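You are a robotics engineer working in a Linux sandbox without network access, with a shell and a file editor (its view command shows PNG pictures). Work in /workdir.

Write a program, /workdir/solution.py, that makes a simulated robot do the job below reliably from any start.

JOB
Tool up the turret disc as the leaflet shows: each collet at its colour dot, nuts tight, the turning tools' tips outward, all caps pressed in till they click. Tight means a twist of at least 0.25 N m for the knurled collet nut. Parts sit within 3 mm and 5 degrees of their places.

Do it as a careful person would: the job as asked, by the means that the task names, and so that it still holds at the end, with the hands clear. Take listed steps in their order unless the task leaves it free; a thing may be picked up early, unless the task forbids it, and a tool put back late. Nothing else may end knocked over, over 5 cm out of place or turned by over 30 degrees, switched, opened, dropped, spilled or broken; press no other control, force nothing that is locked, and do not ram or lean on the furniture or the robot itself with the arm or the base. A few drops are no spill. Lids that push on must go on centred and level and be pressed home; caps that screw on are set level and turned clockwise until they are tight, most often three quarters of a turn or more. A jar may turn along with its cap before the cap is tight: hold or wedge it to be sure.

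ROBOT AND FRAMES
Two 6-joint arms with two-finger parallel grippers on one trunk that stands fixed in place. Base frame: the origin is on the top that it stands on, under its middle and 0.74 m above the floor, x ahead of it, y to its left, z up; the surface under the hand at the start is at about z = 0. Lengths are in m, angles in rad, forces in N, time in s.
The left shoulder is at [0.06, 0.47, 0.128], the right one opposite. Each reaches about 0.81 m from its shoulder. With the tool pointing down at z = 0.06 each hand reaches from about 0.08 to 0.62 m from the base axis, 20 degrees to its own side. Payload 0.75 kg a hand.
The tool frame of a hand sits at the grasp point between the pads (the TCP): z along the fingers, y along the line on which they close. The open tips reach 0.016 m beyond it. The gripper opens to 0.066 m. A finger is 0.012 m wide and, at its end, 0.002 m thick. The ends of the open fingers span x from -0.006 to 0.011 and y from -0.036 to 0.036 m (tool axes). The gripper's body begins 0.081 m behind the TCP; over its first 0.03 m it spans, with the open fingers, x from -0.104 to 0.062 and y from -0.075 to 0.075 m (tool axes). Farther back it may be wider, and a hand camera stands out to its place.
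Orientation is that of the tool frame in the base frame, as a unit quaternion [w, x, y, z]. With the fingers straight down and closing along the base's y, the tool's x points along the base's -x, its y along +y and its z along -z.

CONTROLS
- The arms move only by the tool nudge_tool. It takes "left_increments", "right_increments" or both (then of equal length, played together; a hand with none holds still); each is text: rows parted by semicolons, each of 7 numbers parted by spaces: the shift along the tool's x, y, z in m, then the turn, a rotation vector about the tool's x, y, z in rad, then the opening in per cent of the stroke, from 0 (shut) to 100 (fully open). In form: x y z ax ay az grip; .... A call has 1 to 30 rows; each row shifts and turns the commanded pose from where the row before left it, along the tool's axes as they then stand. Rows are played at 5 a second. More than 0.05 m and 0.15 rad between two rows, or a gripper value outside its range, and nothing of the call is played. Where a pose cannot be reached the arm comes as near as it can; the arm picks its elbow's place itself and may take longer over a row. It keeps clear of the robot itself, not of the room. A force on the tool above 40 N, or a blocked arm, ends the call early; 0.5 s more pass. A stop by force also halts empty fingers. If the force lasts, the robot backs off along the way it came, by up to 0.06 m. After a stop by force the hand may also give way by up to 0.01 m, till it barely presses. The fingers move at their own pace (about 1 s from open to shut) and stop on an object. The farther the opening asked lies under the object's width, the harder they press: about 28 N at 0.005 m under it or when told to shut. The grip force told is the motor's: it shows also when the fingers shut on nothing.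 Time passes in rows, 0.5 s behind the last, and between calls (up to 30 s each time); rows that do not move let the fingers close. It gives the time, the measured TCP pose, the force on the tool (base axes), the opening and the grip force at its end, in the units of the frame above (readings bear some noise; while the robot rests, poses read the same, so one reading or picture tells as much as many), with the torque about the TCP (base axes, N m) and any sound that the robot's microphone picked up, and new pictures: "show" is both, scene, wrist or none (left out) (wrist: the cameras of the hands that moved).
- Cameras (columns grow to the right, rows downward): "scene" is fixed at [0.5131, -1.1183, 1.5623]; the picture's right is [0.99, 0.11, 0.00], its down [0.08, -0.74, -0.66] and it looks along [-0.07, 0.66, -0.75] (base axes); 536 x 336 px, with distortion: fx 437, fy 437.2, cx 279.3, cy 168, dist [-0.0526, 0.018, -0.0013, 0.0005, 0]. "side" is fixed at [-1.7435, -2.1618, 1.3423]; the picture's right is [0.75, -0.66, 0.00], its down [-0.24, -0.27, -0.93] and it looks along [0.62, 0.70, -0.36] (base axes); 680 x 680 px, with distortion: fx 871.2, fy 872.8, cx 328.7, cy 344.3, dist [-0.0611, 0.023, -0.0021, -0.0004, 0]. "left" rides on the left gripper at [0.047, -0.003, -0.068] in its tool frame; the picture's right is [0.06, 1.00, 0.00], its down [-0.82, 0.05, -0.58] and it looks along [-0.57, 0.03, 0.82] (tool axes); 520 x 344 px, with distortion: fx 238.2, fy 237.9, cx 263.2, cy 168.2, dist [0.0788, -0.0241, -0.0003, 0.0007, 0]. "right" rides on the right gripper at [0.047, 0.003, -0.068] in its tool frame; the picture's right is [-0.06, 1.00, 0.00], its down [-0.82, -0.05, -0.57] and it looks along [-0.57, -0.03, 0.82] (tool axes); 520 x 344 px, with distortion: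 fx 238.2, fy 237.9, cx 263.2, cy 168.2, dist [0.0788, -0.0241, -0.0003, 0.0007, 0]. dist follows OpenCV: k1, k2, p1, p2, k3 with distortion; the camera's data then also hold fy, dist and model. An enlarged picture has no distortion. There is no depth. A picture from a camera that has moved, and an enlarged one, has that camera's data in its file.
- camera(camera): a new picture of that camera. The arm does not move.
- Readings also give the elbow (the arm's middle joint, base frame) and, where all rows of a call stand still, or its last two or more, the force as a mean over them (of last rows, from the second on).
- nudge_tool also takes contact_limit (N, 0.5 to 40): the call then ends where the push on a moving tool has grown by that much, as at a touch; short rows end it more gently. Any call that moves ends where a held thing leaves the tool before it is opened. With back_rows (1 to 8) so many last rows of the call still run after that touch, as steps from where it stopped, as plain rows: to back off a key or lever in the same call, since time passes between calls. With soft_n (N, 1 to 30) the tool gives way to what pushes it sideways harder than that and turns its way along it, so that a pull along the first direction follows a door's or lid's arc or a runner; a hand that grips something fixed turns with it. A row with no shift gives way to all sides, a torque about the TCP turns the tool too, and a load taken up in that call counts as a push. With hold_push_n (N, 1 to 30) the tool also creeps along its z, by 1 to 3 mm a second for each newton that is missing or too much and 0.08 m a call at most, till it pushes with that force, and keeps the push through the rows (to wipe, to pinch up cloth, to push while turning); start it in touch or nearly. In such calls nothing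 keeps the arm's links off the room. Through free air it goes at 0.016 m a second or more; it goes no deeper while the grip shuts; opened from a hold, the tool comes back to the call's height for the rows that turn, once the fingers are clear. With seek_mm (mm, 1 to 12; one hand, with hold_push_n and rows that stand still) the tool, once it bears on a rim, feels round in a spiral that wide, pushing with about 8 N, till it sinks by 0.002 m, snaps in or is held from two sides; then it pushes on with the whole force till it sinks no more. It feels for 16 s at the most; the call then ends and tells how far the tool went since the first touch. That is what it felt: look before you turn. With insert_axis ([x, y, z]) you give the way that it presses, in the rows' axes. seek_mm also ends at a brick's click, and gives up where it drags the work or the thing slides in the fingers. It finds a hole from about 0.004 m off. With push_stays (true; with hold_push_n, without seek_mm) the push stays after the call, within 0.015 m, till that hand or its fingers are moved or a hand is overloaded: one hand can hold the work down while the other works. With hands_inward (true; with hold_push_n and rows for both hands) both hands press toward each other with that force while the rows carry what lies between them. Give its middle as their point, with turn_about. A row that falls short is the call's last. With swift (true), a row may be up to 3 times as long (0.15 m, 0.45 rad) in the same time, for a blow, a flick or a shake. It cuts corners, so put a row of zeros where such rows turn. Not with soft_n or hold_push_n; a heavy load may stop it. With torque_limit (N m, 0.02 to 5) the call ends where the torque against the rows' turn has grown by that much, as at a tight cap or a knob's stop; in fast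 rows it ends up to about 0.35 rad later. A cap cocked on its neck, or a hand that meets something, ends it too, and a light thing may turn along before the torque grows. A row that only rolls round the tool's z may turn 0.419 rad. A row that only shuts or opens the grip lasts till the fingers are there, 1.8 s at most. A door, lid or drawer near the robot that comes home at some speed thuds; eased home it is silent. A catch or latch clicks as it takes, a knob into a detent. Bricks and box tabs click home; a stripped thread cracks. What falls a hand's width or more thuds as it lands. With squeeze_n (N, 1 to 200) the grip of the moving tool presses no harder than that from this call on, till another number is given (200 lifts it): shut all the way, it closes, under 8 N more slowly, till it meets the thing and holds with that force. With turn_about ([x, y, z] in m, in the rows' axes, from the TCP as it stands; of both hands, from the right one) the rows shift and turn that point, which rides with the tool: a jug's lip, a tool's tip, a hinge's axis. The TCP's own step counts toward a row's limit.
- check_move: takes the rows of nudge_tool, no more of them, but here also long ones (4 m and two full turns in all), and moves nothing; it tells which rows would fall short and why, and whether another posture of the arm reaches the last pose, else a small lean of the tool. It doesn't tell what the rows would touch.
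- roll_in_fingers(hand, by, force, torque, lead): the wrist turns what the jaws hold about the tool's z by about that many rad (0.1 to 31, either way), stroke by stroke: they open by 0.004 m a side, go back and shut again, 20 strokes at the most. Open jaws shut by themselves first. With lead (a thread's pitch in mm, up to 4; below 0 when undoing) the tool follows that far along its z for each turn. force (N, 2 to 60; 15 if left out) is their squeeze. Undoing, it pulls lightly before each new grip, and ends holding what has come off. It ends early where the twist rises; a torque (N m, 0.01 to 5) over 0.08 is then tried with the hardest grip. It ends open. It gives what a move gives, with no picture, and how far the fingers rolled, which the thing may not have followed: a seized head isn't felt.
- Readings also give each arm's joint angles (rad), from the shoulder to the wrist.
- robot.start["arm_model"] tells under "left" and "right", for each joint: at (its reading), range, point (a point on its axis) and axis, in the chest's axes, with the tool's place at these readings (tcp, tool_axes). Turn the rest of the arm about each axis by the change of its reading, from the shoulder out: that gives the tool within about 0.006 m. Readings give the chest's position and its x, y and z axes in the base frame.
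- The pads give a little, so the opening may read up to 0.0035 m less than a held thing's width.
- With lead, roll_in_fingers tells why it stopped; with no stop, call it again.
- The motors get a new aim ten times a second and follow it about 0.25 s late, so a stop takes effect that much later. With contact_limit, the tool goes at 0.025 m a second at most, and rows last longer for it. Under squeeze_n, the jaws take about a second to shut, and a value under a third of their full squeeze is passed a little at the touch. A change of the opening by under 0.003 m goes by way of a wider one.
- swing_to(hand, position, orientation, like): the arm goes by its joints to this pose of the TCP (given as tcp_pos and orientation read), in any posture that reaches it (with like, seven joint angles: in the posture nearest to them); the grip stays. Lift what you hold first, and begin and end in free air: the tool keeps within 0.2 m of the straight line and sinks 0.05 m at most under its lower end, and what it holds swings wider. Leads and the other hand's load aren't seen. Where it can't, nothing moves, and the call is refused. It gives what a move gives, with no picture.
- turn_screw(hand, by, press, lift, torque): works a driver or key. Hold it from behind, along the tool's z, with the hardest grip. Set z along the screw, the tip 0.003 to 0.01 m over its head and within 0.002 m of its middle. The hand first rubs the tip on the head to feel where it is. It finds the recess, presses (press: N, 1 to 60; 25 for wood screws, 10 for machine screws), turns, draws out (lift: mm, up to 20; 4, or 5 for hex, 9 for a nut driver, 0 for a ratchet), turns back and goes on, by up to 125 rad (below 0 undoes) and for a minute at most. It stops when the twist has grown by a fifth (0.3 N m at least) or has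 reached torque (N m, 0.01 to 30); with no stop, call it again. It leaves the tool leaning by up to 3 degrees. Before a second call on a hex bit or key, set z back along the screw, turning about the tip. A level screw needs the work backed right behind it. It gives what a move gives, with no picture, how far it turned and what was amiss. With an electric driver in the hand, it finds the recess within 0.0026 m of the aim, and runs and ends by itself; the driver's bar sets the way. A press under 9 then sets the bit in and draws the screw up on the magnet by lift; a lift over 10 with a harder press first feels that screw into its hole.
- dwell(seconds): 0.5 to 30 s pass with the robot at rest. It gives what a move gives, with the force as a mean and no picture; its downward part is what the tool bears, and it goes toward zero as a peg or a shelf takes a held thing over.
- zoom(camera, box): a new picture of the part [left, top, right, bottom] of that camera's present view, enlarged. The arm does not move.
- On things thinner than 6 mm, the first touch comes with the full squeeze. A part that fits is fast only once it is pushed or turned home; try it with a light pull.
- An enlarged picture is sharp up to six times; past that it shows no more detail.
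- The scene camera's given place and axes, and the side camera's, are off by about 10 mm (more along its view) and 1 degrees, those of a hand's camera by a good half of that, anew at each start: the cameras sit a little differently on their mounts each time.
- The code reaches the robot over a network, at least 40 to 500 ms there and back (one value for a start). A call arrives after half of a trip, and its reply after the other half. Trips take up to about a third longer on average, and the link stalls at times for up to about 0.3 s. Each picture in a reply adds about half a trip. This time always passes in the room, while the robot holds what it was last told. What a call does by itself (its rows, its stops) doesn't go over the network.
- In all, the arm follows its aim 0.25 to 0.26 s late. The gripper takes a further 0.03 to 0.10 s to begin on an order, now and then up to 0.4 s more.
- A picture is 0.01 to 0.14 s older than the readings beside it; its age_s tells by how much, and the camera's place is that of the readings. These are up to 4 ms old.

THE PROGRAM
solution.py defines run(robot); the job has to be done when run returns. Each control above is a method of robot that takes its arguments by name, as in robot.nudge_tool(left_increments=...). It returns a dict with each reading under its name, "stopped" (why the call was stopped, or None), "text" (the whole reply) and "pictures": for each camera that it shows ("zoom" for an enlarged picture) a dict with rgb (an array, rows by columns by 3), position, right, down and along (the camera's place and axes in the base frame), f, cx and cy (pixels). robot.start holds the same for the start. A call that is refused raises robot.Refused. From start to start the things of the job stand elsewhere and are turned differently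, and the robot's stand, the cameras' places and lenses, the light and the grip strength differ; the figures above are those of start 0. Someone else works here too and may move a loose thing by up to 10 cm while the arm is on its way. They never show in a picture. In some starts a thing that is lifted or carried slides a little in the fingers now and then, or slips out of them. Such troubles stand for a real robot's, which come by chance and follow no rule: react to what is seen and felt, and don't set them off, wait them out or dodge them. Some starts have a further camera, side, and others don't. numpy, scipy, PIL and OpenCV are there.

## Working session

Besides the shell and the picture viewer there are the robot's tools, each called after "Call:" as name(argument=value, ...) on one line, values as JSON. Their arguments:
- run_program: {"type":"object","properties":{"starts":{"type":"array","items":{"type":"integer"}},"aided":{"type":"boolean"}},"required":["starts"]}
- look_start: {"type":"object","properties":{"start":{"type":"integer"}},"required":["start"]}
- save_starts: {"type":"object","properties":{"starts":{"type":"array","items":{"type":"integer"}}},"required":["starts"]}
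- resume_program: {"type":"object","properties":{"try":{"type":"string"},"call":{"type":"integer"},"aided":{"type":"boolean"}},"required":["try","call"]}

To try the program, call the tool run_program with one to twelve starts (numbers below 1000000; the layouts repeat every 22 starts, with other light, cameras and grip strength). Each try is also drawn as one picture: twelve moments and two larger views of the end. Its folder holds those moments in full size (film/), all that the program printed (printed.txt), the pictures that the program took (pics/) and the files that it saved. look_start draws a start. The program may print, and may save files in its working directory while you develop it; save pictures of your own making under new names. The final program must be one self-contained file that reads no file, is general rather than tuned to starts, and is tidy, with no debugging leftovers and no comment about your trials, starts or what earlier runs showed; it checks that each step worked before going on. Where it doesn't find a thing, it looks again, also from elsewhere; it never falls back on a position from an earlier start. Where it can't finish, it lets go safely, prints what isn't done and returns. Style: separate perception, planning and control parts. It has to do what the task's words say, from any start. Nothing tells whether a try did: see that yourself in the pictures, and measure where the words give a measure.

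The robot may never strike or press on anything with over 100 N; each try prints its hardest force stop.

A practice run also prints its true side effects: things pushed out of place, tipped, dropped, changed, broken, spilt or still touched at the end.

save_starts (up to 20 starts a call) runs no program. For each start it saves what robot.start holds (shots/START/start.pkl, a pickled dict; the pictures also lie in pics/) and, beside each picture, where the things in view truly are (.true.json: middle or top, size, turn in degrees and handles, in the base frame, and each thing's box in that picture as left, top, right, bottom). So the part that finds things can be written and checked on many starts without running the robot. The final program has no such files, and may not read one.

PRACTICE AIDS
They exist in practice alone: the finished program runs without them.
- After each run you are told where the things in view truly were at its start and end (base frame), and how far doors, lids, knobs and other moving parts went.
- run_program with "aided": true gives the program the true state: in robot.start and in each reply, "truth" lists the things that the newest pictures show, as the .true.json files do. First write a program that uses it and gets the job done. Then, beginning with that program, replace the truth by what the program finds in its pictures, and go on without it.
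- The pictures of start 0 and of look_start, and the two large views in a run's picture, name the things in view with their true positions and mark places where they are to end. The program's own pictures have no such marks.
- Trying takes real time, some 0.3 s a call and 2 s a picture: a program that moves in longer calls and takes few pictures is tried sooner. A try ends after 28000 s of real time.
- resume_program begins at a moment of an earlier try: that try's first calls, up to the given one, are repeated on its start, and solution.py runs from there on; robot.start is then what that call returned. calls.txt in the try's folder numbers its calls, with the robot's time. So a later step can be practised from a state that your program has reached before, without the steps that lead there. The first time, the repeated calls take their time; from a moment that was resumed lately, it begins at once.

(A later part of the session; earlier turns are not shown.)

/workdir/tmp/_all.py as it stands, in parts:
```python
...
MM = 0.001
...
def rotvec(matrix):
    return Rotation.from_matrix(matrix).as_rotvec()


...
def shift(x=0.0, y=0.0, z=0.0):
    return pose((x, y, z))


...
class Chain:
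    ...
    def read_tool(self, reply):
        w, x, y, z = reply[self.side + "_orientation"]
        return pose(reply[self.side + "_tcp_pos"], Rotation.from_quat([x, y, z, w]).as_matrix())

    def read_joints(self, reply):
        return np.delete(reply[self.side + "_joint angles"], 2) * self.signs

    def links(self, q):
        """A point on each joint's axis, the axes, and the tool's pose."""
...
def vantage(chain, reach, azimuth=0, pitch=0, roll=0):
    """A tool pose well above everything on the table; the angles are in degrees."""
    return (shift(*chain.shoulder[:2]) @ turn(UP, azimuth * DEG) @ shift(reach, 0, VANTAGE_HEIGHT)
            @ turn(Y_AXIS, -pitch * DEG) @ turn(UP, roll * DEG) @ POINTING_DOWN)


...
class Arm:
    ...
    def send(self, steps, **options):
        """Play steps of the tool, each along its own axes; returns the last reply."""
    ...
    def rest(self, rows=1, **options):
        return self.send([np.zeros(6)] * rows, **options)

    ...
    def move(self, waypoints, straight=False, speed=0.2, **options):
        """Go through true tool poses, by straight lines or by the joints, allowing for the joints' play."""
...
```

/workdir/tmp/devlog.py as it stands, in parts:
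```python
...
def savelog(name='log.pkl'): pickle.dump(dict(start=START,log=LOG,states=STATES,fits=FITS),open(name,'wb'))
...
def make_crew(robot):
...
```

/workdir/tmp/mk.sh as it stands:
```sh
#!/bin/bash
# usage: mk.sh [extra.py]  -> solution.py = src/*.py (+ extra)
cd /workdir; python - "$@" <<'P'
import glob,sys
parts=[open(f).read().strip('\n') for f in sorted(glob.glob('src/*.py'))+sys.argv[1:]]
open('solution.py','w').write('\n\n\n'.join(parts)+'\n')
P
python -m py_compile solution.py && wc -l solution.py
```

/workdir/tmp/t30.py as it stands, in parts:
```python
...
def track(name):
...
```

```bash
cd /workdir; cat > tmp/t33.py <<'E'
__name__='x'
exec(open('/workdir/tmp/t30.py').read())
np.set_printoptions(precision=1,suppress=True,linewidth=220,formatter=dict(float=lambda x:'%5.1f'%x))
for run in ('025_start134','025_start135','025_start136'):
    R,o=track(run); ch=R.chains['left']
    for e in o: e['j']=ch.read_joints(R.log[e['n']][3]); e['T']=ch.read_tool(R.log[e['n']][3])
    print(run,R.log[70][3]['left_orientation'],R.log[70][3]['left_tcp_pos'],R.log[70][3]['left_joint angles'])
    for p in range(2):
        seg=o[p*62+1:(p+1)*62]
        d=np.array([e['q']-e['j'] for e in seg])*1e3; print(' pose-joints',d.mean(0),d.std(0))
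        d=np.array([np.r_[(e['T']-ch.links(e['j'])[2])[:3,3],rotvec(e['T'][:3,:3]@ch.links(e['j'])[2][:3,:3].T)] for e in seg])*1e3; print(' cart',d.mean(0),d.std(0))
        dq=np.diff([e['j'] for e in seg],axis=0)*1e3; L=np.array([e['c']-e['j'] for e in seg[1:]])*1e3
        s=''
        for j in range(6):
            up=dq[:,j]>1.5; dn=dq[:,j]<-1.5
            u,d=L[up,j],L[dn,j]
            s+=' | %5.1f±%3.1f %5.1f±%3.1f'%(np.mean(u),np.std(u),np.mean(d),np.std(d))
        print(p,s)
E
python tmp/t33.py
```

```text
025_start134 [0.01, 0.312, 0.95, 0.01] [0.4023, 0.2169, 0.1839] [0.649, 0.223, 0.0, 1.428, -0.026, 1.48, 0.016]
 pose-joints [ -0.4  -0.1  -0.1   0.0  -0.6  -1.0] [  1.0   0.8   0.9   1.1   1.0   1.5]
 cart [  0.0  -0.2   0.1  -0.4  -0.7   0.6] [  0.2   0.2   0.3   1.2   1.1   1.1]
0  |  -2.2±2.7  -7.5±2.1 |   9.4±2.0  -6.8±2.5 |   4.1±2.2 -10.1±2.2 |   7.0±2.5   3.5±2.3 |   2.5±1.9  -2.4±2.9 |  -5.2±2.8  -7.4±3.1
 pose-joints [ -0.1  -0.1   0.1  -0.3  -0.8  -0.8] [  0.7   0.8   1.0   1.0   1.0   1.1]
 cart [  0.1  -0.2  -0.0  -0.7  -0.5   0.7] [  0.3   0.2   0.3   1.1   1.2   1.1]
1  |   1.2±1.4  -5.4±2.7 |   7.3±2.8 -18.6±2.5 |   6.4±2.7  -6.7±3.6 |   7.1±2.3   3.8±2.7 |  -2.6±3.6  -6.4±3.4 |  -2.5±2.6  -5.9±3.0
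025_start135 [0.009, 0.313, 0.95, 0.01] [0.4018, 0.2178, 0.1834] [0.648, 0.22, 0.0, 1.433, -0.026, 1.478, 0.012]
 pose-joints [ -0.0  -0.1  -0.4   0.1  -0.4  -0.9] [  0.9   1.0   0.9   0.9   1.0   1.4]
 cart [  0.1  -0.1   0.1  -0.4  -0.7   0.9] [  0.2   0.3   0.2   1.0   1.2   1.2]
0  |   2.2±2.6  -2.2±3.0 |  11.2±2.3  -2.8±3.4 |   1.3±1.9 -13.1±2.9 |   7.5±2.7   3.0±2.0 |   3.7±2.6  -0.7±2.1 |  -1.4±2.7  -1.8±3.5
 pose-joints [  0.0  -0.3  -0.0  -0.1  -0.5  -0.7] [  0.8   0.8   1.0   1.0   1.2   0.9]
 cart [  0.1  -0.1   0.1  -0.5  -0.6   0.7] [  0.2   0.3   0.3   1.1   1.1   1.1]
1  |   2.7±1.7  -2.0±1.5 |   9.9±2.3 -11.8±2.5 |  -1.4±3.0 -14.8±3.7 |   5.7±2.3   3.0±2.0 |   2.1±3.0   1.4±3.4 |   1.5±2.3  -2.2±2.4
025_start136 [0.009, 0.311, 0.95, 0.01] [0.4038, 0.2187, 0.1824] [0.642, 0.223, 0.0, 1.431, -0.024, 1.475, 0.012]
 pose-joints [  0.5   0.1   0.9  -0.3  -1.9  -0.5] [  0.8   0.8   0.8   1.0   1.0   1.1]
 cart [  0.2  -0.0  -0.3  -0.8  -0.6   1.0] [  0.2   0.2   0.3   1.0   1.3   1.0]
0  |  -1.3±2.5  -4.4±2.6 |   7.9±2.4  -8.5±3.6 |   7.4±3.3  -5.1±4.7 |   4.6±2.5   0.4±2.0 |   0.1±4.1  -5.8±4.3 |  -1.6±3.2  -4.2±3.8
 pose-joints [  0.4   0.1   1.2  -0.1  -1.9  -0.7] [  0.8   0.8   1.2   0.9   1.1   1.3]
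 cart [  0.2   0.0  -0.4  -0.4  -0.5   1.0] [  0.3   0.3   0.3   1.0   1.1   1.3]
1  |   1.2±2.5  -1.4±2.3 |   5.0±3.1 -18.5±2.8 |   7.8±4.2  -1.6±3.1 |   3.4±2.7  -0.2±2.3 |  -4.3±3.7  -8.1±3.5 |   0.2±3.5  -2.4±3.3
```

```bash
cd /workdir; cat > tmp/t34.py <<'E'
__name__='x'
exec(open('/workdir/tmp/t30.py').read())
np.set_printoptions(precision=2,suppress=True,linewidth=220)
res=[]
for run in ('025_start134','025_start135','025_start136'):
    R,o=track(run); ch=R.chains['left']
    for p in range(2):
        seg=o[p*62+1:(p+1)*62]
        J=np.array([ch.read_joints(R.log[e['n']][3]) for e in seg])*1e3; C=np.array([e['c'] for e in seg])*1e3
        dq=np.diff(J,axis=0); L=(C-J)[1:]; r=np.full(L.shape,np.nan)
        for j in range(6):
            for m in (dq[:,j]>1.5,dq[:,j]<-1.5): r[m,j]=L[m,j]-L[m,j].mean()
        res.append(r)
r=np.vstack(res)
def cc(a,b): m=np.isfinite(a*b); return np.corrcoef(a[m],b[m])[0,1]
print(np.array([[cc(r[:,i],r[:,j]) for j in range(6)] for i in range(6)]))
print('lag1',np.array([cc(r[1:,j],r[:-1,j]) for j in range(6)]))
print('lag2',np.array([cc(r[2:,j],r[:-2,j]) for j in range(6)]))
for a in range(2): print('same across starts',np.array([cc(np.r_[res[0][:,j],res[1][:,j]],np.r_[res[2+2*a][:,j],res[3+2*a][:,j]]) for j in range(6)]))
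# rest-only and tiny calls in full runs
for run in ('023_start134','023_start135','023_start136'):
    R,o=track(run)
    for lo,hi in ((-1,1e-5),(1e-5,.003),(.003,.006),(.006,.012)):
        s=[e for e in o if lo<np.abs(e['c']-e['c0']).max()<=hi and not e['reset']]
        if s:
            d=np.array([e['q']-e['q0'] for e in s])*1e3; print(run,lo,hi,len(s),np.median(np.abs(d),axis=0)*1.48)
E
python tmp/t34.py
```

```text
[[ 1.   -0.06  0.08 -0.58 -0.02  0.47]
 [-0.06  1.   -0.61 -0.1   0.32  0.05]
 [ 0.08 -0.61  1.   -0.   -0.56 -0.02]
 [-0.58 -0.1  -0.    1.    0.   -0.44]
 [-0.02  0.32 -0.56  0.    1.    0.03]
 [ 0.47  0.05 -0.02 -0.44  0.03  1.  ]]
lag1 [0.3  0.33 0.34 0.08 0.09 0.16]
lag2 [0.16 0.23 0.26 0.09 0.09 0.1 ]
same across starts [0.2  0.26 0.17 0.26 0.18 0.11]
same across starts [ 0.19  0.11  0.13  0.11  0.2  -0.04]
023_start134 -1 1e-05 18 [1.57 1.64 1.87 1.68 7.09 4.61]
023_start134 1e-05 0.003 1 [5.32 1.79 8.57 0.05 7.15 4.8 ]
023_start134 0.003 0.006 12 [0.98 1.32 2.27 2.67 3.88 1.55]
023_start134 0.006 0.012 42 [1.16 1.97 3.81 1.86 7.42 3.39]
023_start135 -1 1e-05 39 [1.02 1.63 2.1  3.29 2.62 1.61]
023_start135 1e-05 0.003 2 [3.9  2.33 2.64 6.65 2.02 8.29]
023_start135 0.003 0.006 27 [0.57 1.72 2.51 1.71 6.02 3.14]
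023_start135 0.006 0.012 91 [1.1  2.17 6.28 3.03 7.51 4.45]
023_start136 -1 1e-05 14 [3.16 1.9  2.64 2.43 4.35 7.57]
023_start136 0.003 0.006 14 [1.13 1.14 2.46 2.75 2.3  1.11]
023_start136 0.006 0.012 43 [0.9  2.9  4.72 1.64 9.22 2.32]
```

```bash
cd /workdir; cat > tmp/e10.py <<'E'
def run(robot):
    crew,_=make_crew(robot); arm=crew.arms[0]; ch=arm.chain
    T=shift(z=-.13)@vantage(ch,.42,-35,0); arm.move([T]); arm.rest()
    Z=np.zeros(6)
    def z(v): return np.r_[0,0,v*MM,0,0,0]
    for size in (0,.01,.1,.5,2):
        for k in range(16): arm.send([z(size*(1 if k<8 else -1))])
    for k in range(16): arm.send([z(.5*(1 if k<8 else -1))]*4)
    for k in range(16): arm.send([z(s*(1 if k<8 else -1)) for s in (1.5,.4,.1,.01)])
    for k in range(16): arm.send([z(2*(1 if k<8 else -1))],contact_limit=30)
    savelog()
E
tmp/mk.sh tmp/devlog.py tmp/e10.py
```

```text
2719 solution.py
```

Call:
run_program(starts=[134])

```text
start 134: the program ran to its end; ended at 128 s after 130 calls; force stops 0; side effects: none; picture: runs/026_start134/film.png
truly, at the start (base frame, m): collet holder middle [0.551, 0.37, 0.037], turned -135.0 degrees; red collet middle [0.411, -0.119, 0.038], turned -72.0 degrees; gold spot drill middle [0.467, -0.078, 0.037], turned -72.0 degrees; collet holder middle [0.577, 0.532, 0.037], turned -146.0 degrees; yellow collet middle [0.434, -0.19, 0.038], turned -72.0 degrees; black twist drill middle [0.482, -0.124, 0.042], turned -72.0 degrees; collet holder middle [0.212, 0.186, 0.037], turned -2.0 degrees; green collet middle [0.457, -0.261, 0.038], turned -72.0 degrees; silver reamer middle [0.497, -0.17, 0.041], turned -72.0 degrees; turning holder middle [0.112, 0.249, 0.037], turned -118.0 degrees; black facing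 tool middle [0.503, -0.218, 0.039], turned -72.0 degrees; turning holder middle [0.247, 0.434, 0.023], turned -122.0 degrees; silver threading tool middle [0.519, -0.264, 0.039], turned -72.0 degrees; knurled collet nut middle [0.283, -0.006, 0.013], turned 79.0 degrees; knurled collet nut middle [0.223, -0.078, 0.013], turned 31.0 degrees; knurled collet nut middle [0.324, -0.26, 0.013], turned -10.0 degrees
truly, at the end (base frame, m): collet holder middle [0.551, 0.37, 0.037], turned -135.0 degrees; red collet middle [0.411, -0.119, 0.038], turned -72.0 degrees; gold spot drill middle [0.467, -0.078, 0.037], turned -72.0 degrees; collet holder middle [0.577, 0.532, 0.037], turned -146.0 degrees; yellow collet middle [0.434, -0.19, 0.038], turned -72.0 degrees; black twist drill middle [0.482, -0.124, 0.042], turned -72.0 degrees; collet holder middle [0.212, 0.186, 0.037], turned -2.0 degrees; green collet middle [0.457, -0.261, 0.038], turned -72.0 degrees; silver reamer middle [0.497, -0.17, 0.041], turned -72.0 degrees; turning holder middle [0.112, 0.249, 0.037], turned -118.0 degrees; black facing tool middle [0.503, -0.218, 0.039], turned -72.0 degrees; turning holder middle [0.247, 0.434, 0.023], turned -122.0 degrees; silver threading tool middle [0.519, -0.264, 0.039], turned -72.0 degrees; knurled collet nut middle [0.283, -0.006, 0.013], turned 79.0 degrees; knurled collet nut middle [0.223, -0.078, 0.013], turned 31.0 degrees; knurled collet nut middle [0.324, -0.26, 0.013], turned -10.0 degrees
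```

```bash
cd /workdir; cat > tmp/t35.py <<'E'
__name__='x'
exec(open('/workdir/tmp/t30.py').read())
np.set_printoptions(precision=1,suppress=True,linewidth=220,formatter=dict(float=lambda x:'%5.1f'%x))
R,o=track('026_start134'); ch=R.chains['left']
for i,e in enumerate(o[1:]):
    T=ch.read_tool(R.log[e['n']][3]); C=ch.links(e['c'])[2]
    if i%16==1: print()
    print(e['n'],e['rows'],'%.1f'%e['dt'],'dq',(e['q']-e['q0'])*1e3,'L',(e['c']-e['q'])*1e3,'cart',(T-C)[:3,3]*1e3)
E
python tmp/t35.py
```

```text
2 1 0.8 dq [  1.1   0.7   0.0  -2.5   0.6   1.3] L [  0.6   3.8  11.1   5.0  -8.7  -0.3] cart [ -0.2  -1.4   4.9]

3 1 0.9 dq [  0.0   0.0   0.3  -0.0  -0.3   0.0] L [  0.6   3.7  10.8   5.0  -8.4  -0.3] cart [ -0.2  -1.4   4.8]
4 1 0.8 dq [  0.1  -1.0   1.0   0.0  -0.1   0.1] L [  0.4   4.7   9.8   5.0  -8.3  -0.4] cart [ -0.4  -1.2   4.9]
5 1 0.8 dq [  0.0   0.1   0.6  -0.0  -0.6   0.0] L [  0.4   4.7   9.2   5.0  -7.7  -0.4] cart [ -0.4  -1.2   4.7]
6 1 0.9 dq [  0.2  -0.1   0.9   0.0  -0.7   0.2] L [  0.2   4.8   8.3   5.0  -6.9  -0.6] cart [ -0.4  -1.1   4.5]
7 1 0.8 dq [ -0.1  -0.2   0.7  -0.0  -0.4  -0.1] L [  0.4   5.0   7.6   5.0  -6.5  -0.5] cart [ -0.5  -1.1   4.4]
8 1 0.8 dq [  0.1   0.4   0.5  -0.0  -0.8   0.1] L [  0.2   4.6   7.2   5.0  -5.7  -0.6] cart [ -0.4  -1.1   4.1]
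9 1 0.9 dq [  0.5   1.1  -1.3  -0.6   2.0   0.5] L [ -0.2   3.5   8.4   5.6  -7.7  -1.2] cart [ -0.4  -1.0   4.0]
10 1 0.8 dq [ -0.1  -0.2   1.0  -0.0  -0.8  -0.1] L [ -0.1   3.7   7.5   5.6  -6.9  -1.0] cart [ -0.5  -1.0   3.8]
11 1 0.8 dq [  0.0   0.0   0.3  -0.0  -0.3   0.0] L [ -0.1   3.7   7.2   5.6  -6.6  -1.0] cart [ -0.5  -1.0   3.7]
12 1 0.8 dq [  0.2  -0.2   0.6   0.0  -0.4   0.2] L [ -0.3   3.8   6.6   5.6  -6.2  -1.2] cart [ -0.5  -0.9   3.6]
13 1 0.9 dq [ -0.2   0.3   0.3  -0.0  -0.6  -0.2] L [ -0.1   3.6   6.3   5.6  -5.6  -1.0] cart [ -0.5  -1.0   3.4]
14 1 0.8 dq [ -0.1  -0.2   0.7  -0.0  -0.4  -0.1] L [  0.0   3.8   5.6   5.6  -5.2  -0.9] cart [ -0.6  -1.0   3.3]
15 1 0.8 dq [ -0.4   1.5  -1.8   1.3   2.8  -0.6] L [  0.5   2.3   7.5   4.3  -8.0  -0.3] cart [ -0.6  -0.9   3.2]
16 1 0.8 dq [  0.0   0.0   0.3  -0.0  -0.3   0.0] L [  0.5   2.3   7.2   4.3  -7.7  -0.3] cart [ -0.6  -0.9   3.1]
17 1 0.9 dq [  0.0   0.0   0.3  -0.0  -0.3   0.0] L [  0.5   2.2   6.9   4.3  -7.4  -0.3] cart [ -0.6  -0.9   3.0]
18 1 0.8 dq [  0.0   0.0   0.3  -0.0  -0.3   0.0] L [  0.5   2.2   6.6   4.3  -7.0  -0.3] cart [ -0.6  -0.9   2.9]

19 1 0.8 dq [  0.3   0.2   0.5   0.0  -0.6   0.3] L [  0.1   2.0   6.2   4.3  -6.5  -0.7] cart [ -0.5  -0.8   2.7]
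20 1 0.8 dq [  0.2  -0.2   0.6   0.0  -0.4   0.2] L [ -0.1   2.2   5.7   4.3  -6.1  -0.9] cart [ -0.5  -0.7   2.6]
21 1 0.9 dq [  0.0   0.0   0.3  -0.0  -0.3   0.0] L [ -0.1   2.2   5.4   4.3  -5.8  -0.9] cart [ -0.5  -0.7   2.5]
22 1 0.8 dq [  0.0   0.0   0.3  -0.0  -0.3   0.0] L [ -0.1   2.1   5.1   4.3  -5.5  -0.9] cart [ -0.5  -0.7   2.4]
23 1 0.8 dq [  0.0   0.0   0.0   0.0   0.0   0.0] L [ -0.1   2.1   5.2   4.3  -5.5  -0.9] cart [ -0.5  -0.7   2.4]
24 1 0.9 dq [  0.3   1.3  -1.5  -0.6   2.1   0.3] L [ -0.3   0.8   6.7   4.9  -7.7  -1.2] cart [ -0.5  -0.7   2.4]
25 1 0.8 dq [ -0.1  -0.2   0.7  -0.0  -0.4  -0.1] L [ -0.2   1.1   6.1   4.9  -7.3  -1.1] cart [ -0.6  -0.7   2.3]
26 1 0.8 dq [  0.2  -0.2   0.3   0.0  -0.1   0.2] L [ -0.4   1.2   5.8   4.9  -7.2  -1.3] cart [ -0.6  -0.6   2.3]
27 1 0.9 dq [ -0.3  -0.1  -0.2  -0.0   0.3  -0.3] L [ -0.1   1.4   6.0   4.9  -7.5  -0.9] cart [ -0.7  -0.7   2.4]
28 1 0.8 dq [  0.0   0.0   0.3  -0.0  -0.3   0.0] L [ -0.1   1.3   5.7   4.9  -7.1  -0.9] cart [ -0.7  -0.7   2.3]
29 1 0.8 dq [  0.0   0.0   0.0   0.0   0.0   0.0] L [ -0.1   1.3   5.6   4.9  -7.1  -0.9] cart [ -0.7  -0.7   2.2]
30 1 0.8 dq [  0.0   0.0   0.3  -0.0  -0.3   0.0] L [ -0.1   1.3   5.3   4.9  -6.8  -0.9] cart [ -0.7  -0.7   2.1]
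31 1 1.0 dq [  0.0   0.0   0.0   0.0   0.0   0.0] L [ -0.1   1.3   5.3   4.9  -6.7  -0.9] cart [ -0.7  -0.7   2.1]
32 1 0.8 dq [  0.1   0.3  -0.1   0.0  -0.2   0.1] L [ -0.2   1.0   5.4   4.9  -6.5  -1.1] cart [ -0.6  -0.7   2.0]
33 1 0.8 dq [  0.0   0.0   0.0   0.0   0.0   0.0] L [ -0.2   1.0   5.3   4.9  -6.5  -1.1] cart [ -0.6  -0.7   2.0]
34 1 0.9 dq [  0.0   0.0   0.3  -0.0  -0.3   0.0] L [ -0.2   0.9   5.0   4.9  -6.1  -1.1] cart [ -0.6  -0.7   1.9]

35 1 0.8 dq [  0.0   0.0   0.0   0.0   0.0   0.0] L [ -0.2   1.0   5.3   4.9  -6.4  -1.1] cart [ -0.6  -0.7   2.0]
36 1 0.8 dq [  0.2  -0.2   0.6   0.0  -0.4   0.2] L [ -0.4   1.2   5.0   4.9  -6.3  -1.3] cart [ -0.6  -0.6   2.0]
37 1 0.8 dq [  0.0   0.0   0.0   0.0   0.0   0.0] L [ -0.4   1.2   5.3   4.9  -6.7  -1.3] cart [ -0.6  -0.6   2.1]
38 1 0.9 dq [ -0.4   0.5   0.0   0.0  -0.5   2.1] L [ -0.0   0.8   5.6   4.9  -6.5  -3.4] cart [ -0.6  -0.8   2.0]
39 1 0.8 dq [ -0.1  -1.0   1.7   0.6  -2.7  -2.7] L [  0.1   1.8   4.2   4.3  -4.2  -0.7] cart [ -0.5  -0.8   2.0]
40 1 0.8 dq [  0.0   0.0   0.3  -0.0  -0.3   0.0] L [  0.1   1.8   4.2   4.3  -4.2  -0.7] cart [ -0.5  -0.8   2.0]
41 1 0.9 dq [  0.3   0.9  -0.9  -0.6   1.9   0.4] L [ -0.2   1.0   5.3   4.9  -6.4  -1.1] cart [ -0.6  -0.7   2.0]
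42 1 0.9 dq [  0.0   0.1   0.6  -0.0  -0.6   0.0] L [ -0.2   0.9   5.0   4.9  -6.1  -1.1] cart [ -0.6  -0.7   1.9]
43 1 0.8 dq [  0.9  -0.4   0.6  -1.9  -0.8   1.1] L [ -1.1   1.3   4.2   6.8  -5.0  -2.2] cart [ -0.6  -0.7   1.8]
44 1 0.9 dq [  0.6   0.7  -0.3   0.0  -0.4   0.6] L [ -1.7   0.5   4.2   6.8  -4.3  -2.8] cart [ -0.3  -0.6   1.5]
45 1 0.8 dq [  0.1   0.3  -0.1   0.0  -0.2   0.1] L [ -1.8   0.2   4.1   6.8  -3.8  -2.9] cart [ -0.2  -0.6   1.3]
46 1 0.8 dq [  0.1  -0.5   0.7   0.0  -0.2   0.1] L [ -1.9   0.6   3.1   6.8  -3.3  -3.0] cart [ -0.3  -0.5   1.2]
47 1 0.8 dq [  0.0   0.0   0.3  -0.0  -0.3   0.0] L [ -1.9   0.5   2.5   6.8  -2.7  -3.0] cart [ -0.3  -0.5   1.0]
48 1 0.9 dq [  0.0   0.0   0.3  -0.0  -0.3   0.0] L [ -1.9   0.5   2.0   6.8  -2.0  -3.0] cart [ -0.3  -0.5   0.8]
49 1 0.8 dq [  0.1   0.3  -0.4   0.0   0.1   0.1] L [ -2.0   0.2   2.1   6.8  -1.8  -3.1] cart [ -0.2  -0.5   0.7]
50 1 0.8 dq [  0.0  -0.0  -0.3   0.0   0.3  -0.0] L [ -2.0   0.2   2.1   6.8  -1.8  -3.1] cart [ -0.2  -0.5   0.7]

51 1 0.9 dq [  0.0   0.0   0.3  -0.0  -0.3   0.0] L [ -2.0   0.3   3.2   6.8  -3.1  -3.1] cart [ -0.2  -0.5   1.1]
52 1 0.8 dq [ -0.3  -0.0   0.4   0.6  -2.2  -0.3] L [ -1.8   0.5   4.3   6.2  -2.4  -2.8] cart [  0.1  -0.7   1.5]
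53 1 0.8 dq [ -0.1  -0.2   0.7  -0.0  -0.4  -0.1] L [ -1.6   0.9   5.0   6.2  -3.6  -2.7] cart [  0.0  -0.7   1.9]
54 1 0.8 dq [  0.5  -0.6   1.9  -1.3  -3.8   0.7] L [ -2.1   1.8   4.5   7.5  -1.5  -3.4] cart [  0.2  -0.9   2.1]
55 1 0.9 dq [ -0.1  -0.2   1.0  -0.0  -0.8  -0.1] L [ -2.0   2.1   5.0   7.5  -2.3  -3.2] cart [  0.1  -0.9   2.4]
56 1 0.8 dq [  0.2  -0.2   0.6   0.0  -0.4   0.2] L [ -2.2   2.5   5.9   7.5  -3.5  -3.4] cart [  0.1  -0.8   2.8]
57 1 0.8 dq [ -0.6   1.8  -1.8   1.3   2.6  -0.8] L [ -1.6   0.9   9.1   6.2  -7.7  -2.6] cart [  0.1  -0.8   3.1]
58 1 0.9 dq [  0.3   0.0  -0.4   0.0   0.4   0.3] L [ -1.9   1.0  10.9   6.2  -9.6  -3.0] cart [  0.2  -0.7   3.7]
59 1 0.8 dq [  0.0   0.0   0.3  -0.0  -0.3   0.0] L [ -1.9   0.8   9.2   6.2  -7.7  -3.0] cart [  0.2  -0.7   3.1]
60 1 0.8 dq [  0.0   0.0   0.3  -0.0  -0.3   0.0] L [ -1.9   0.6   7.5   6.2  -5.8  -3.0] cart [  0.2  -0.7   2.5]
61 1 0.8 dq [  0.0   0.0   0.3  -0.0  -0.3   0.0] L [ -1.9   0.4   5.8   6.2  -3.8  -3.0] cart [  0.2  -0.7   1.9]
62 1 0.9 dq [  0.2  -0.2   0.6   0.0  -0.4   0.2] L [ -2.1   0.3   3.9   6.2  -1.8  -3.2] cart [  0.2  -0.6   1.3]
63 1 0.8 dq [ -0.1  -0.2   0.7  -0.0  -0.4  -0.1] L [ -2.0   0.4   1.8   6.2   0.2  -3.0] cart [  0.1  -0.6   0.7]
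64 1 0.8 dq [  0.2  -0.2   0.3   0.0  -0.1   0.2] L [ -2.2   0.4   0.1   6.2   1.9  -3.2] cart [  0.1  -0.5   0.2]
65 1 0.8 dq [  0.6   0.9  -1.2  -1.2   4.2   0.7] L [ -2.8  -0.7  -0.1   7.4  -0.7  -4.0] cart [ -0.3  -0.2  -0.3]
66 1 0.9 dq [  0.0  -0.0  -0.3   0.0   0.3  -0.0] L [ -2.8  -0.8  -1.3   7.4   0.6  -4.0] cart [ -0.3  -0.2  -0.7]

67 1 0.8 dq [  0.0   0.0   0.0   0.0   0.0   0.0] L [ -2.8  -0.1   4.4   7.4  -5.8  -4.0] cart [ -0.3  -0.2   1.3]
68 1 0.8 dq [  0.1  -0.6   1.1  -0.1  -6.9   0.2] L [ -2.9   1.2   9.0   7.5  -5.4  -4.1] cart [  0.6  -0.8   3.2]
69 1 0.8 dq [ -0.3   0.9   0.7  -0.0  -1.6  -0.2] L [ -2.6   1.1  13.8   7.5 -10.1  -3.9] cart [  0.8  -1.0   4.6]
70 1 0.9 dq [  0.3   0.6   9.8  -0.0 -10.5   0.3] L [ -2.9   1.3   9.5   7.6  -6.0  -4.2] cart [  0.7  -0.8   3.4]
71 1 0.8 dq [ -0.4  -0.0   2.7   0.6  -4.6  -0.4] L [ -2.5   2.2  12.3   7.0  -7.8  -3.8] cart [  0.9  -1.0   4.6]
72 1 0.8 dq [ -0.2   1.2   2.1   0.6  -5.1  -0.2] L [ -2.3   2.0  15.7   6.4  -9.0  -3.5] cart [  1.4  -1.3   5.5]
73 1 0.8 dq [ -0.0  -1.3  10.0  -0.0  -8.6   0.0] L [ -2.3   4.3  11.1   6.4  -6.7  -3.5] cart [  0.8  -0.9   5.1]
74 1 0.9 dq [ -0.1   1.1   2.8  -0.0  -3.9  -0.0] L [ -2.2   4.2  13.6   6.4  -9.1  -3.5] cart [  0.9  -1.1   5.8]
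75 1 0.8 dq [  0.0   0.2   1.1  -0.0  -1.3   0.0] L [ -2.2   3.0   7.2   6.4  -1.5  -3.5] cart [  0.9  -1.0   3.4]
76 1 0.8 dq [ -0.1   0.3   0.6   0.1   5.4  -0.1] L [ -2.2   1.8   1.2   6.2  -0.6  -3.4] cart [ -0.1  -0.3   1.1]
77 1 0.8 dq [  0.7  -0.2  -0.7  -1.2   4.7   0.9] L [ -2.9   1.0  -3.5   7.4   1.0  -4.3] cart [ -0.7   0.2  -0.6]
78 1 0.9 dq [ -0.2   0.9  -2.5   0.1   8.0  -0.2] L [ -2.7  -0.7  -6.5   7.3  -0.6  -4.1] cart [ -1.5   0.7  -2.2]
79 1 0.8 dq [ -0.1  -1.0  -7.1   0.6   6.1  -0.3] L [ -2.6  -0.6  -5.0   6.7  -0.3  -3.8] cart [ -1.1   0.5  -1.7]
80 1 0.8 dq [ -0.4   0.7  -3.6   0.7   7.3  -0.6] L [ -2.1  -2.1  -7.0   6.0  -1.3  -3.3] cart [ -1.7   0.8  -2.9]
81 1 0.8 dq [  1.1   0.3  -6.8  -1.9   5.9   1.2] L [ -3.2  -3.1  -5.9   7.9  -0.8  -4.5] cart [ -1.3   0.6  -3.0]
82 1 0.8 dq [ -0.1   0.3  -5.8   0.0   5.5  -0.2] L [ -3.1  -4.1  -5.8   7.9   0.2  -4.3] cart [ -1.1   0.4  -3.4]

83 4 1.5 dq [ -0.2  -0.7  -0.1   0.6  -1.2  -0.3] L [ -2.9  -2.7  -0.0   7.3  -5.1  -4.1] cart [ -0.9   0.3  -1.1]
84 4 1.4 dq [  0.4  -0.6   0.4  -0.1  -6.2   0.5] L [ -3.3  -1.4   5.2   7.4  -5.3  -4.5] cart [  0.1  -0.2   1.0]
85 4 1.4 dq [ -0.7   1.2   1.6   1.2  -6.7  -0.8] L [ -2.7  -1.8   9.2   6.2  -5.1  -3.8] cart [  1.0  -0.8   2.0]
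86 4 1.5 dq [  0.9  -0.8   3.5  -1.3  -5.2   1.1] L [ -3.6  -0.1  11.2   7.6  -6.3  -4.9] cart [  1.2  -0.8   3.3]
87 4 1.4 dq [ -0.1   1.5   2.5  -0.0  -4.1  -0.1] L [ -3.4  -0.8  14.2   7.6  -8.6  -4.8] cart [  1.4  -1.0   3.9]
88 4 1.4 dq [ -0.4   0.1  11.2   1.3  -8.9  -0.5] L [ -3.0   0.0   8.3   6.2  -6.0  -4.3] cart [  0.7  -0.4   2.5]
89 4 1.4 dq [  0.4  -0.7   3.3  -1.3  -5.1   0.6] L [ -3.4   1.7  10.4   7.6  -7.2  -4.9] cart [  0.8  -0.6   3.8]
90 4 1.5 dq [ -0.2   0.9   7.5   1.3  -5.9  -0.3] L [ -3.2   1.8   8.2   6.2  -7.7  -4.5] cart [  0.4  -0.2   3.2]
91 4 1.4 dq [  0.3   0.9  -0.6  -0.6   1.6   0.4] L [ -3.6  -0.1   3.5   6.8  -3.0  -5.0] cart [  0.3  -0.0   1.0]
92 4 1.4 dq [ -0.9  -2.4   2.4   0.7   4.4  -1.0] L [ -2.7   1.3  -4.3   6.1  -1.0  -4.0] cart [ -1.1   0.7  -0.7]
93 4 1.5 dq [  0.1   0.6  -3.8  -0.6   5.2   0.2] L [ -2.8  -0.2  -5.9   6.7   0.2  -4.2] cart [ -1.2   0.7  -1.8]
94 4 1.4 dq [  0.8   0.7  -7.7   0.0   7.0   0.8] L [ -3.6  -1.7  -3.7   6.7  -0.5  -4.9] cart [ -0.6   0.7  -1.8]
95 4 1.4 dq [ -0.5   0.4  -7.3  -0.0   6.9  -0.6] L [ -3.1  -3.0  -1.9   6.7  -1.0  -4.4] cart [ -0.4   0.3  -1.8]
96 4 1.4 dq [  0.4  -0.4  -1.7  -1.2   5.9   0.5] L [ -3.5  -3.3  -5.9   7.9  -0.5  -4.9] cart [ -1.2   0.7  -3.1]
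97 4 1.5 dq [  0.1  -0.8  -5.3   0.6   4.2  -0.0] L [ -3.6  -3.3  -6.3   7.3   1.7  -4.8] cart [ -0.8   0.6  -3.2]
98 4 1.4 dq [  0.4  -0.0  -7.0   0.0   7.0   0.4] L [ -4.0  -3.9  -5.0   7.2   1.1  -5.2] cart [ -0.5   0.6  -3.1]

99 4 1.4 dq [  0.1   0.6  -2.2   0.0   1.6   0.1] L [ -4.1  -3.8   3.0   7.2  -7.0  -5.3] cart [ -0.3   0.5  -0.7]
100 4 1.4 dq [ -0.4  -0.9   1.6  -0.2  -7.0  -0.3] L [ -3.7  -2.1   7.0   7.4  -6.4  -4.9] cart [  0.4  -0.2   1.2]
101 4 1.5 dq [ -0.1   1.0  -0.8   0.6  -2.1  -0.1] L [ -3.7  -2.3  13.5   6.8 -10.7  -4.8] cart [  1.1  -0.5   3.0]
102 4 1.4 dq [ -0.3   0.5   7.7  -0.0  -8.2  -0.2] L [ -3.4  -2.0  11.3   6.8  -8.9  -4.6] cart [  0.9  -0.5   2.5]
103 4 1.4 dq [ -0.0  -0.9   9.3   0.6 -10.3  -0.0] L [ -3.4  -0.2   7.5   6.2  -5.0  -4.6] cart [  0.8  -0.3   2.1]
104 4 1.5 dq [  0.2   0.4   3.1  -1.9  -4.1   0.5] L [ -3.6   0.3   9.8   8.2  -7.2  -5.0] cart [  0.7  -0.6   3.1]
105 4 1.4 dq [ -0.5   0.1   8.7   1.9  -8.1  -0.7] L [ -3.0   1.2   6.6   6.2  -5.4  -4.3] cart [  0.4  -0.2   2.5]
106 4 1.4 dq [  1.3   1.4   1.4  -1.9  -3.4   1.6] L [ -4.3   0.8  10.5   8.2  -8.4  -5.9] cart [  0.8  -0.4   3.5]
107 4 1.4 dq [ -0.8  -0.0   0.4   1.9   0.2  -1.1] L [ -3.4  -0.2   4.8   6.2  -2.3  -4.7] cart [  0.7  -0.2   1.4]
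108 4 1.4 dq [ -0.4   0.5  -1.0   0.1   6.8  -0.5] L [ -3.0  -1.6   0.4   6.1  -2.8  -4.3] cart [ -0.3   0.3  -0.5]
109 4 1.5 dq [  0.5  -0.8  -0.4  -1.2   5.1   0.6] L [ -3.4  -1.7  -4.6   7.3  -1.5  -4.9] cart [ -1.1   0.8  -2.1]
110 4 1.4 dq [ -0.7   0.2  -5.6   1.3   7.9  -0.9] L [ -2.7  -2.7  -4.6   6.0  -3.0  -3.9] cart [ -1.3   0.9  -2.5]
111 4 1.4 dq [  0.6  -1.2  -6.8  -1.3   5.5   0.7] L [ -3.3  -2.4  -3.4   7.3  -2.1  -4.6] cart [ -0.9   0.6  -2.0]
112 4 1.4 dq [ -0.6  -0.1  -0.8   1.3   3.4  -0.8] L [ -2.7  -3.0  -8.2   5.9   0.9  -3.9] cart [ -1.4   0.9  -3.7]
113 4 1.5 dq [  0.2  -0.0  -8.0   0.0   8.1   0.2] L [ -3.0  -3.8  -5.9   5.9  -0.7  -4.0] cart [ -1.1   0.8  -3.3]
114 4 1.4 dq [  0.3  -1.4  -5.0  -1.3   4.0   0.4] L [ -3.3  -3.0  -6.5   7.3   1.8  -4.5] cart [ -0.9   0.5  -3.2]

115 1 0.8 dq [ -0.3  -0.1  -0.2   0.6  -1.6  -0.3] L [ -3.0  -2.2  -0.6   6.7  -3.0  -4.1] cart [ -0.6   0.3  -1.1]
116 1 0.9 dq [  0.5   1.5  -1.5  -0.7  -4.4   0.6] L [ -3.5  -3.0   6.5   7.4  -5.0  -4.7] cart [  0.5  -0.4   0.7]
117 1 0.8 dq [ -0.1   0.4   0.8   0.6  -3.1  -0.2] L [ -3.3  -2.6  11.3   6.8  -8.3  -4.5] cart [  1.0  -0.6   2.3]
118 1 0.8 dq [  0.1  -0.6   9.3   0.6 -10.6   0.1] L [ -3.4  -1.1   7.6   6.2  -4.1  -4.6] cart [  1.0  -0.4   1.8]
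119 1 0.8 dq [  0.1  -0.4   4.9  -0.0  -4.5   0.1] L [ -3.6   0.1   8.2   6.2  -6.0  -4.8] cart [  0.8  -0.2   2.5]
120 1 1.0 dq [  0.3   2.2  -0.8  -1.3  -3.9   0.5] L [ -3.9  -1.1  14.4   7.6  -8.4  -5.3] cart [  1.6  -0.9   3.8]
121 1 0.8 dq [ -0.2  -1.1   9.9  -0.0  -8.9  -0.2] L [ -3.7   0.9   9.8   7.6  -5.9  -5.1] cart [  1.0  -0.6   3.3]
122 1 0.8 dq [ -0.1  -0.5   4.1   0.6  -5.5  -0.2] L [ -3.5   2.4  11.1   7.0  -6.7  -4.9] cart [  1.1  -0.7   4.3]
123 1 0.8 dq [  0.2   0.6  -0.2  -0.6   1.5   0.3] L [ -3.7   0.8   6.0   7.6  -1.9  -5.2] cart [  0.9  -0.5   2.1]
124 1 0.8 dq [ -0.6  -0.5   0.7   0.7   4.2  -0.7] L [ -3.2   0.3  -0.1   6.8   0.2  -4.5] cart [ -0.0  -0.0   0.1]
125 1 0.9 dq [  0.4   1.0  -1.3   0.2   6.7   0.3] L [ -3.5  -1.6  -4.2   6.7  -0.1  -4.8] cart [ -0.7   0.7  -1.9]
126 1 0.9 dq [ -0.2   0.2  -5.0  -0.6   6.7  -0.1] L [ -3.3  -2.7  -4.7   7.3  -0.4  -4.7] cart [ -0.9   0.6  -2.5]
127 1 0.8 dq [  0.3  -0.0  -9.4   0.0   9.4   0.3] L [ -3.7  -3.6  -0.8   7.3  -3.5  -5.0] cart [ -0.5   0.5  -1.7]
128 1 0.8 dq [ -0.5  -0.7  -0.7   1.3   3.9  -0.7] L [ -3.2  -3.7  -5.7   5.9  -0.9  -4.3] cart [ -1.1   0.9  -3.2]
129 1 0.9 dq [ -0.3  -0.0  -5.3  -0.0   5.4  -0.3] L [ -2.9  -4.4  -6.0   5.9   0.1  -4.0] cart [ -1.0   0.7  -3.6]
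130 1 0.8 dq [  0.1  -0.4  -4.8  -0.6   7.1   0.1] L [ -3.0  -4.7  -7.0   6.5  -0.6  -4.1] cart [ -1.3   0.8  -4.0]
```

```bash
cd /workdir; cat > tmp/t36.py <<'E'
__name__='x'
exec(open('/workdir/tmp/t30.py').read())
np.set_printoptions(precision=2,suppress=True,linewidth=220)
X=[];Y=[]
for run in ('025_start134','025_start135','025_start136'):
    R,o=track(run); ch=R.chains['left']
    for p in range(2):
        seg=o[p*62+1:(p+1)*62]
        J=np.array([ch.read_joints(R.log[e['n']][3]) for e in seg]); C=np.array([e['c'] for e in seg])
        dq=np.diff(J,axis=0)*1e3; dc=np.diff(C,axis=0)*1e3; L=((C-J)[1:])*1e3; L-=L.mean(0)
        X.append(np.c_[dc,np.sign(dq)*(np.abs(dq)>1.5)]); Y.append(L)
        if p==1 and run.endswith('135'):
            Tc=[ch.links(c)[2] for c in C[1:]]; Tm=[ch.links(c)[2] for c in J[1:]]
            err=np.array([rotvec(m[:3,:3]@c[:3,:3].T) for c,m in zip(Tc,Tm)])*1e3; err-=err.mean(0)
            for nm,rep in (('quat',np.array([Rotation.from_matrix(c[:3,:3]).as_quat() for c in Tc])),('eul',np.array([Rotation.from_matrix(c[:3,:3]).as_euler('xyz') for c in Tc]))):
                for k in range(rep.shape[1]):
                    qs=np.geomspace(.001,.03,600)
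                    for a in range(3):
                        pw=np.abs(np.exp(2j*np.pi*rep[:,k][None]/qs[:,None])@err[:,a])**2/(len(err)*(err[:,a]**2).sum())
                        if pw.max()>.17: print(nm,k,a,qs[pw.argmax()],pw.max())
X=np.vstack(X);Y=np.vstack(Y)
B=np.linalg.lstsq(X,Y,rcond=None)[0]; print(B.T); print(Y.std(0),(Y-X@B).std(0))
E
python tmp/t36.py; grep -n "def twist" -A8 src/a_geometry.py; grep -n "def untwist" -A5 src/a_geometry.py
```

```text
eul 1 2 0.001774450345439901 0.18655584386371218
[[ 0.29  0.01  0.03 -0.1  -0.    0.04  0.25  0.24 -0.54  0.41  0.08 -0.56]
 [-0.03  0.15  0.03  0.13  0.07  0.12  0.69  6.98 -0.6  -1.61 -0.17 -0.99]
 [ 0.02 -0.04  0.13 -0.02 -0.15  0.06 -0.44  0.31  4.93  0.26  1.26 -0.31]
 [-0.04 -0.   -0.    0.33  0.   -0.    0.35 -0.02  0.02 -0.31 -0.2  -0.01]
 [-0.04  0.03  0.02 -0.01  0.29  0.02  0.4  -0.32  0.2   0.28 -0.24 -0.06]
 [ 0.03  0.    0.04 -0.1  -0.01  0.34 -0.71  0.15 -0.94  0.37  0.15 -0.86]]
[3.36 9.94 7.25 3.01 3.87 3.53] [2.45 5.19 4.23 2.08 2.95 2.71]
53:def twist(values):
54-    """Pose from a shift and a rotation vector."""
55-    return pose(values[:3], rot(values[3:6]))
56-
57-
58-def untwist(frame):
59-    return np.concatenate([frame[:3, 3], rotvec(frame[:3, :3])])
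60-
61-
58:def untwist(frame):
59-    return np.concatenate([frame[:3, 3], rotvec(frame[:3, :3])])
60-
61-
62-def inverse(frame):
63-    return pose(-frame[:3, :3].T @ frame[:3, 3], frame[:3, :3].T)
```

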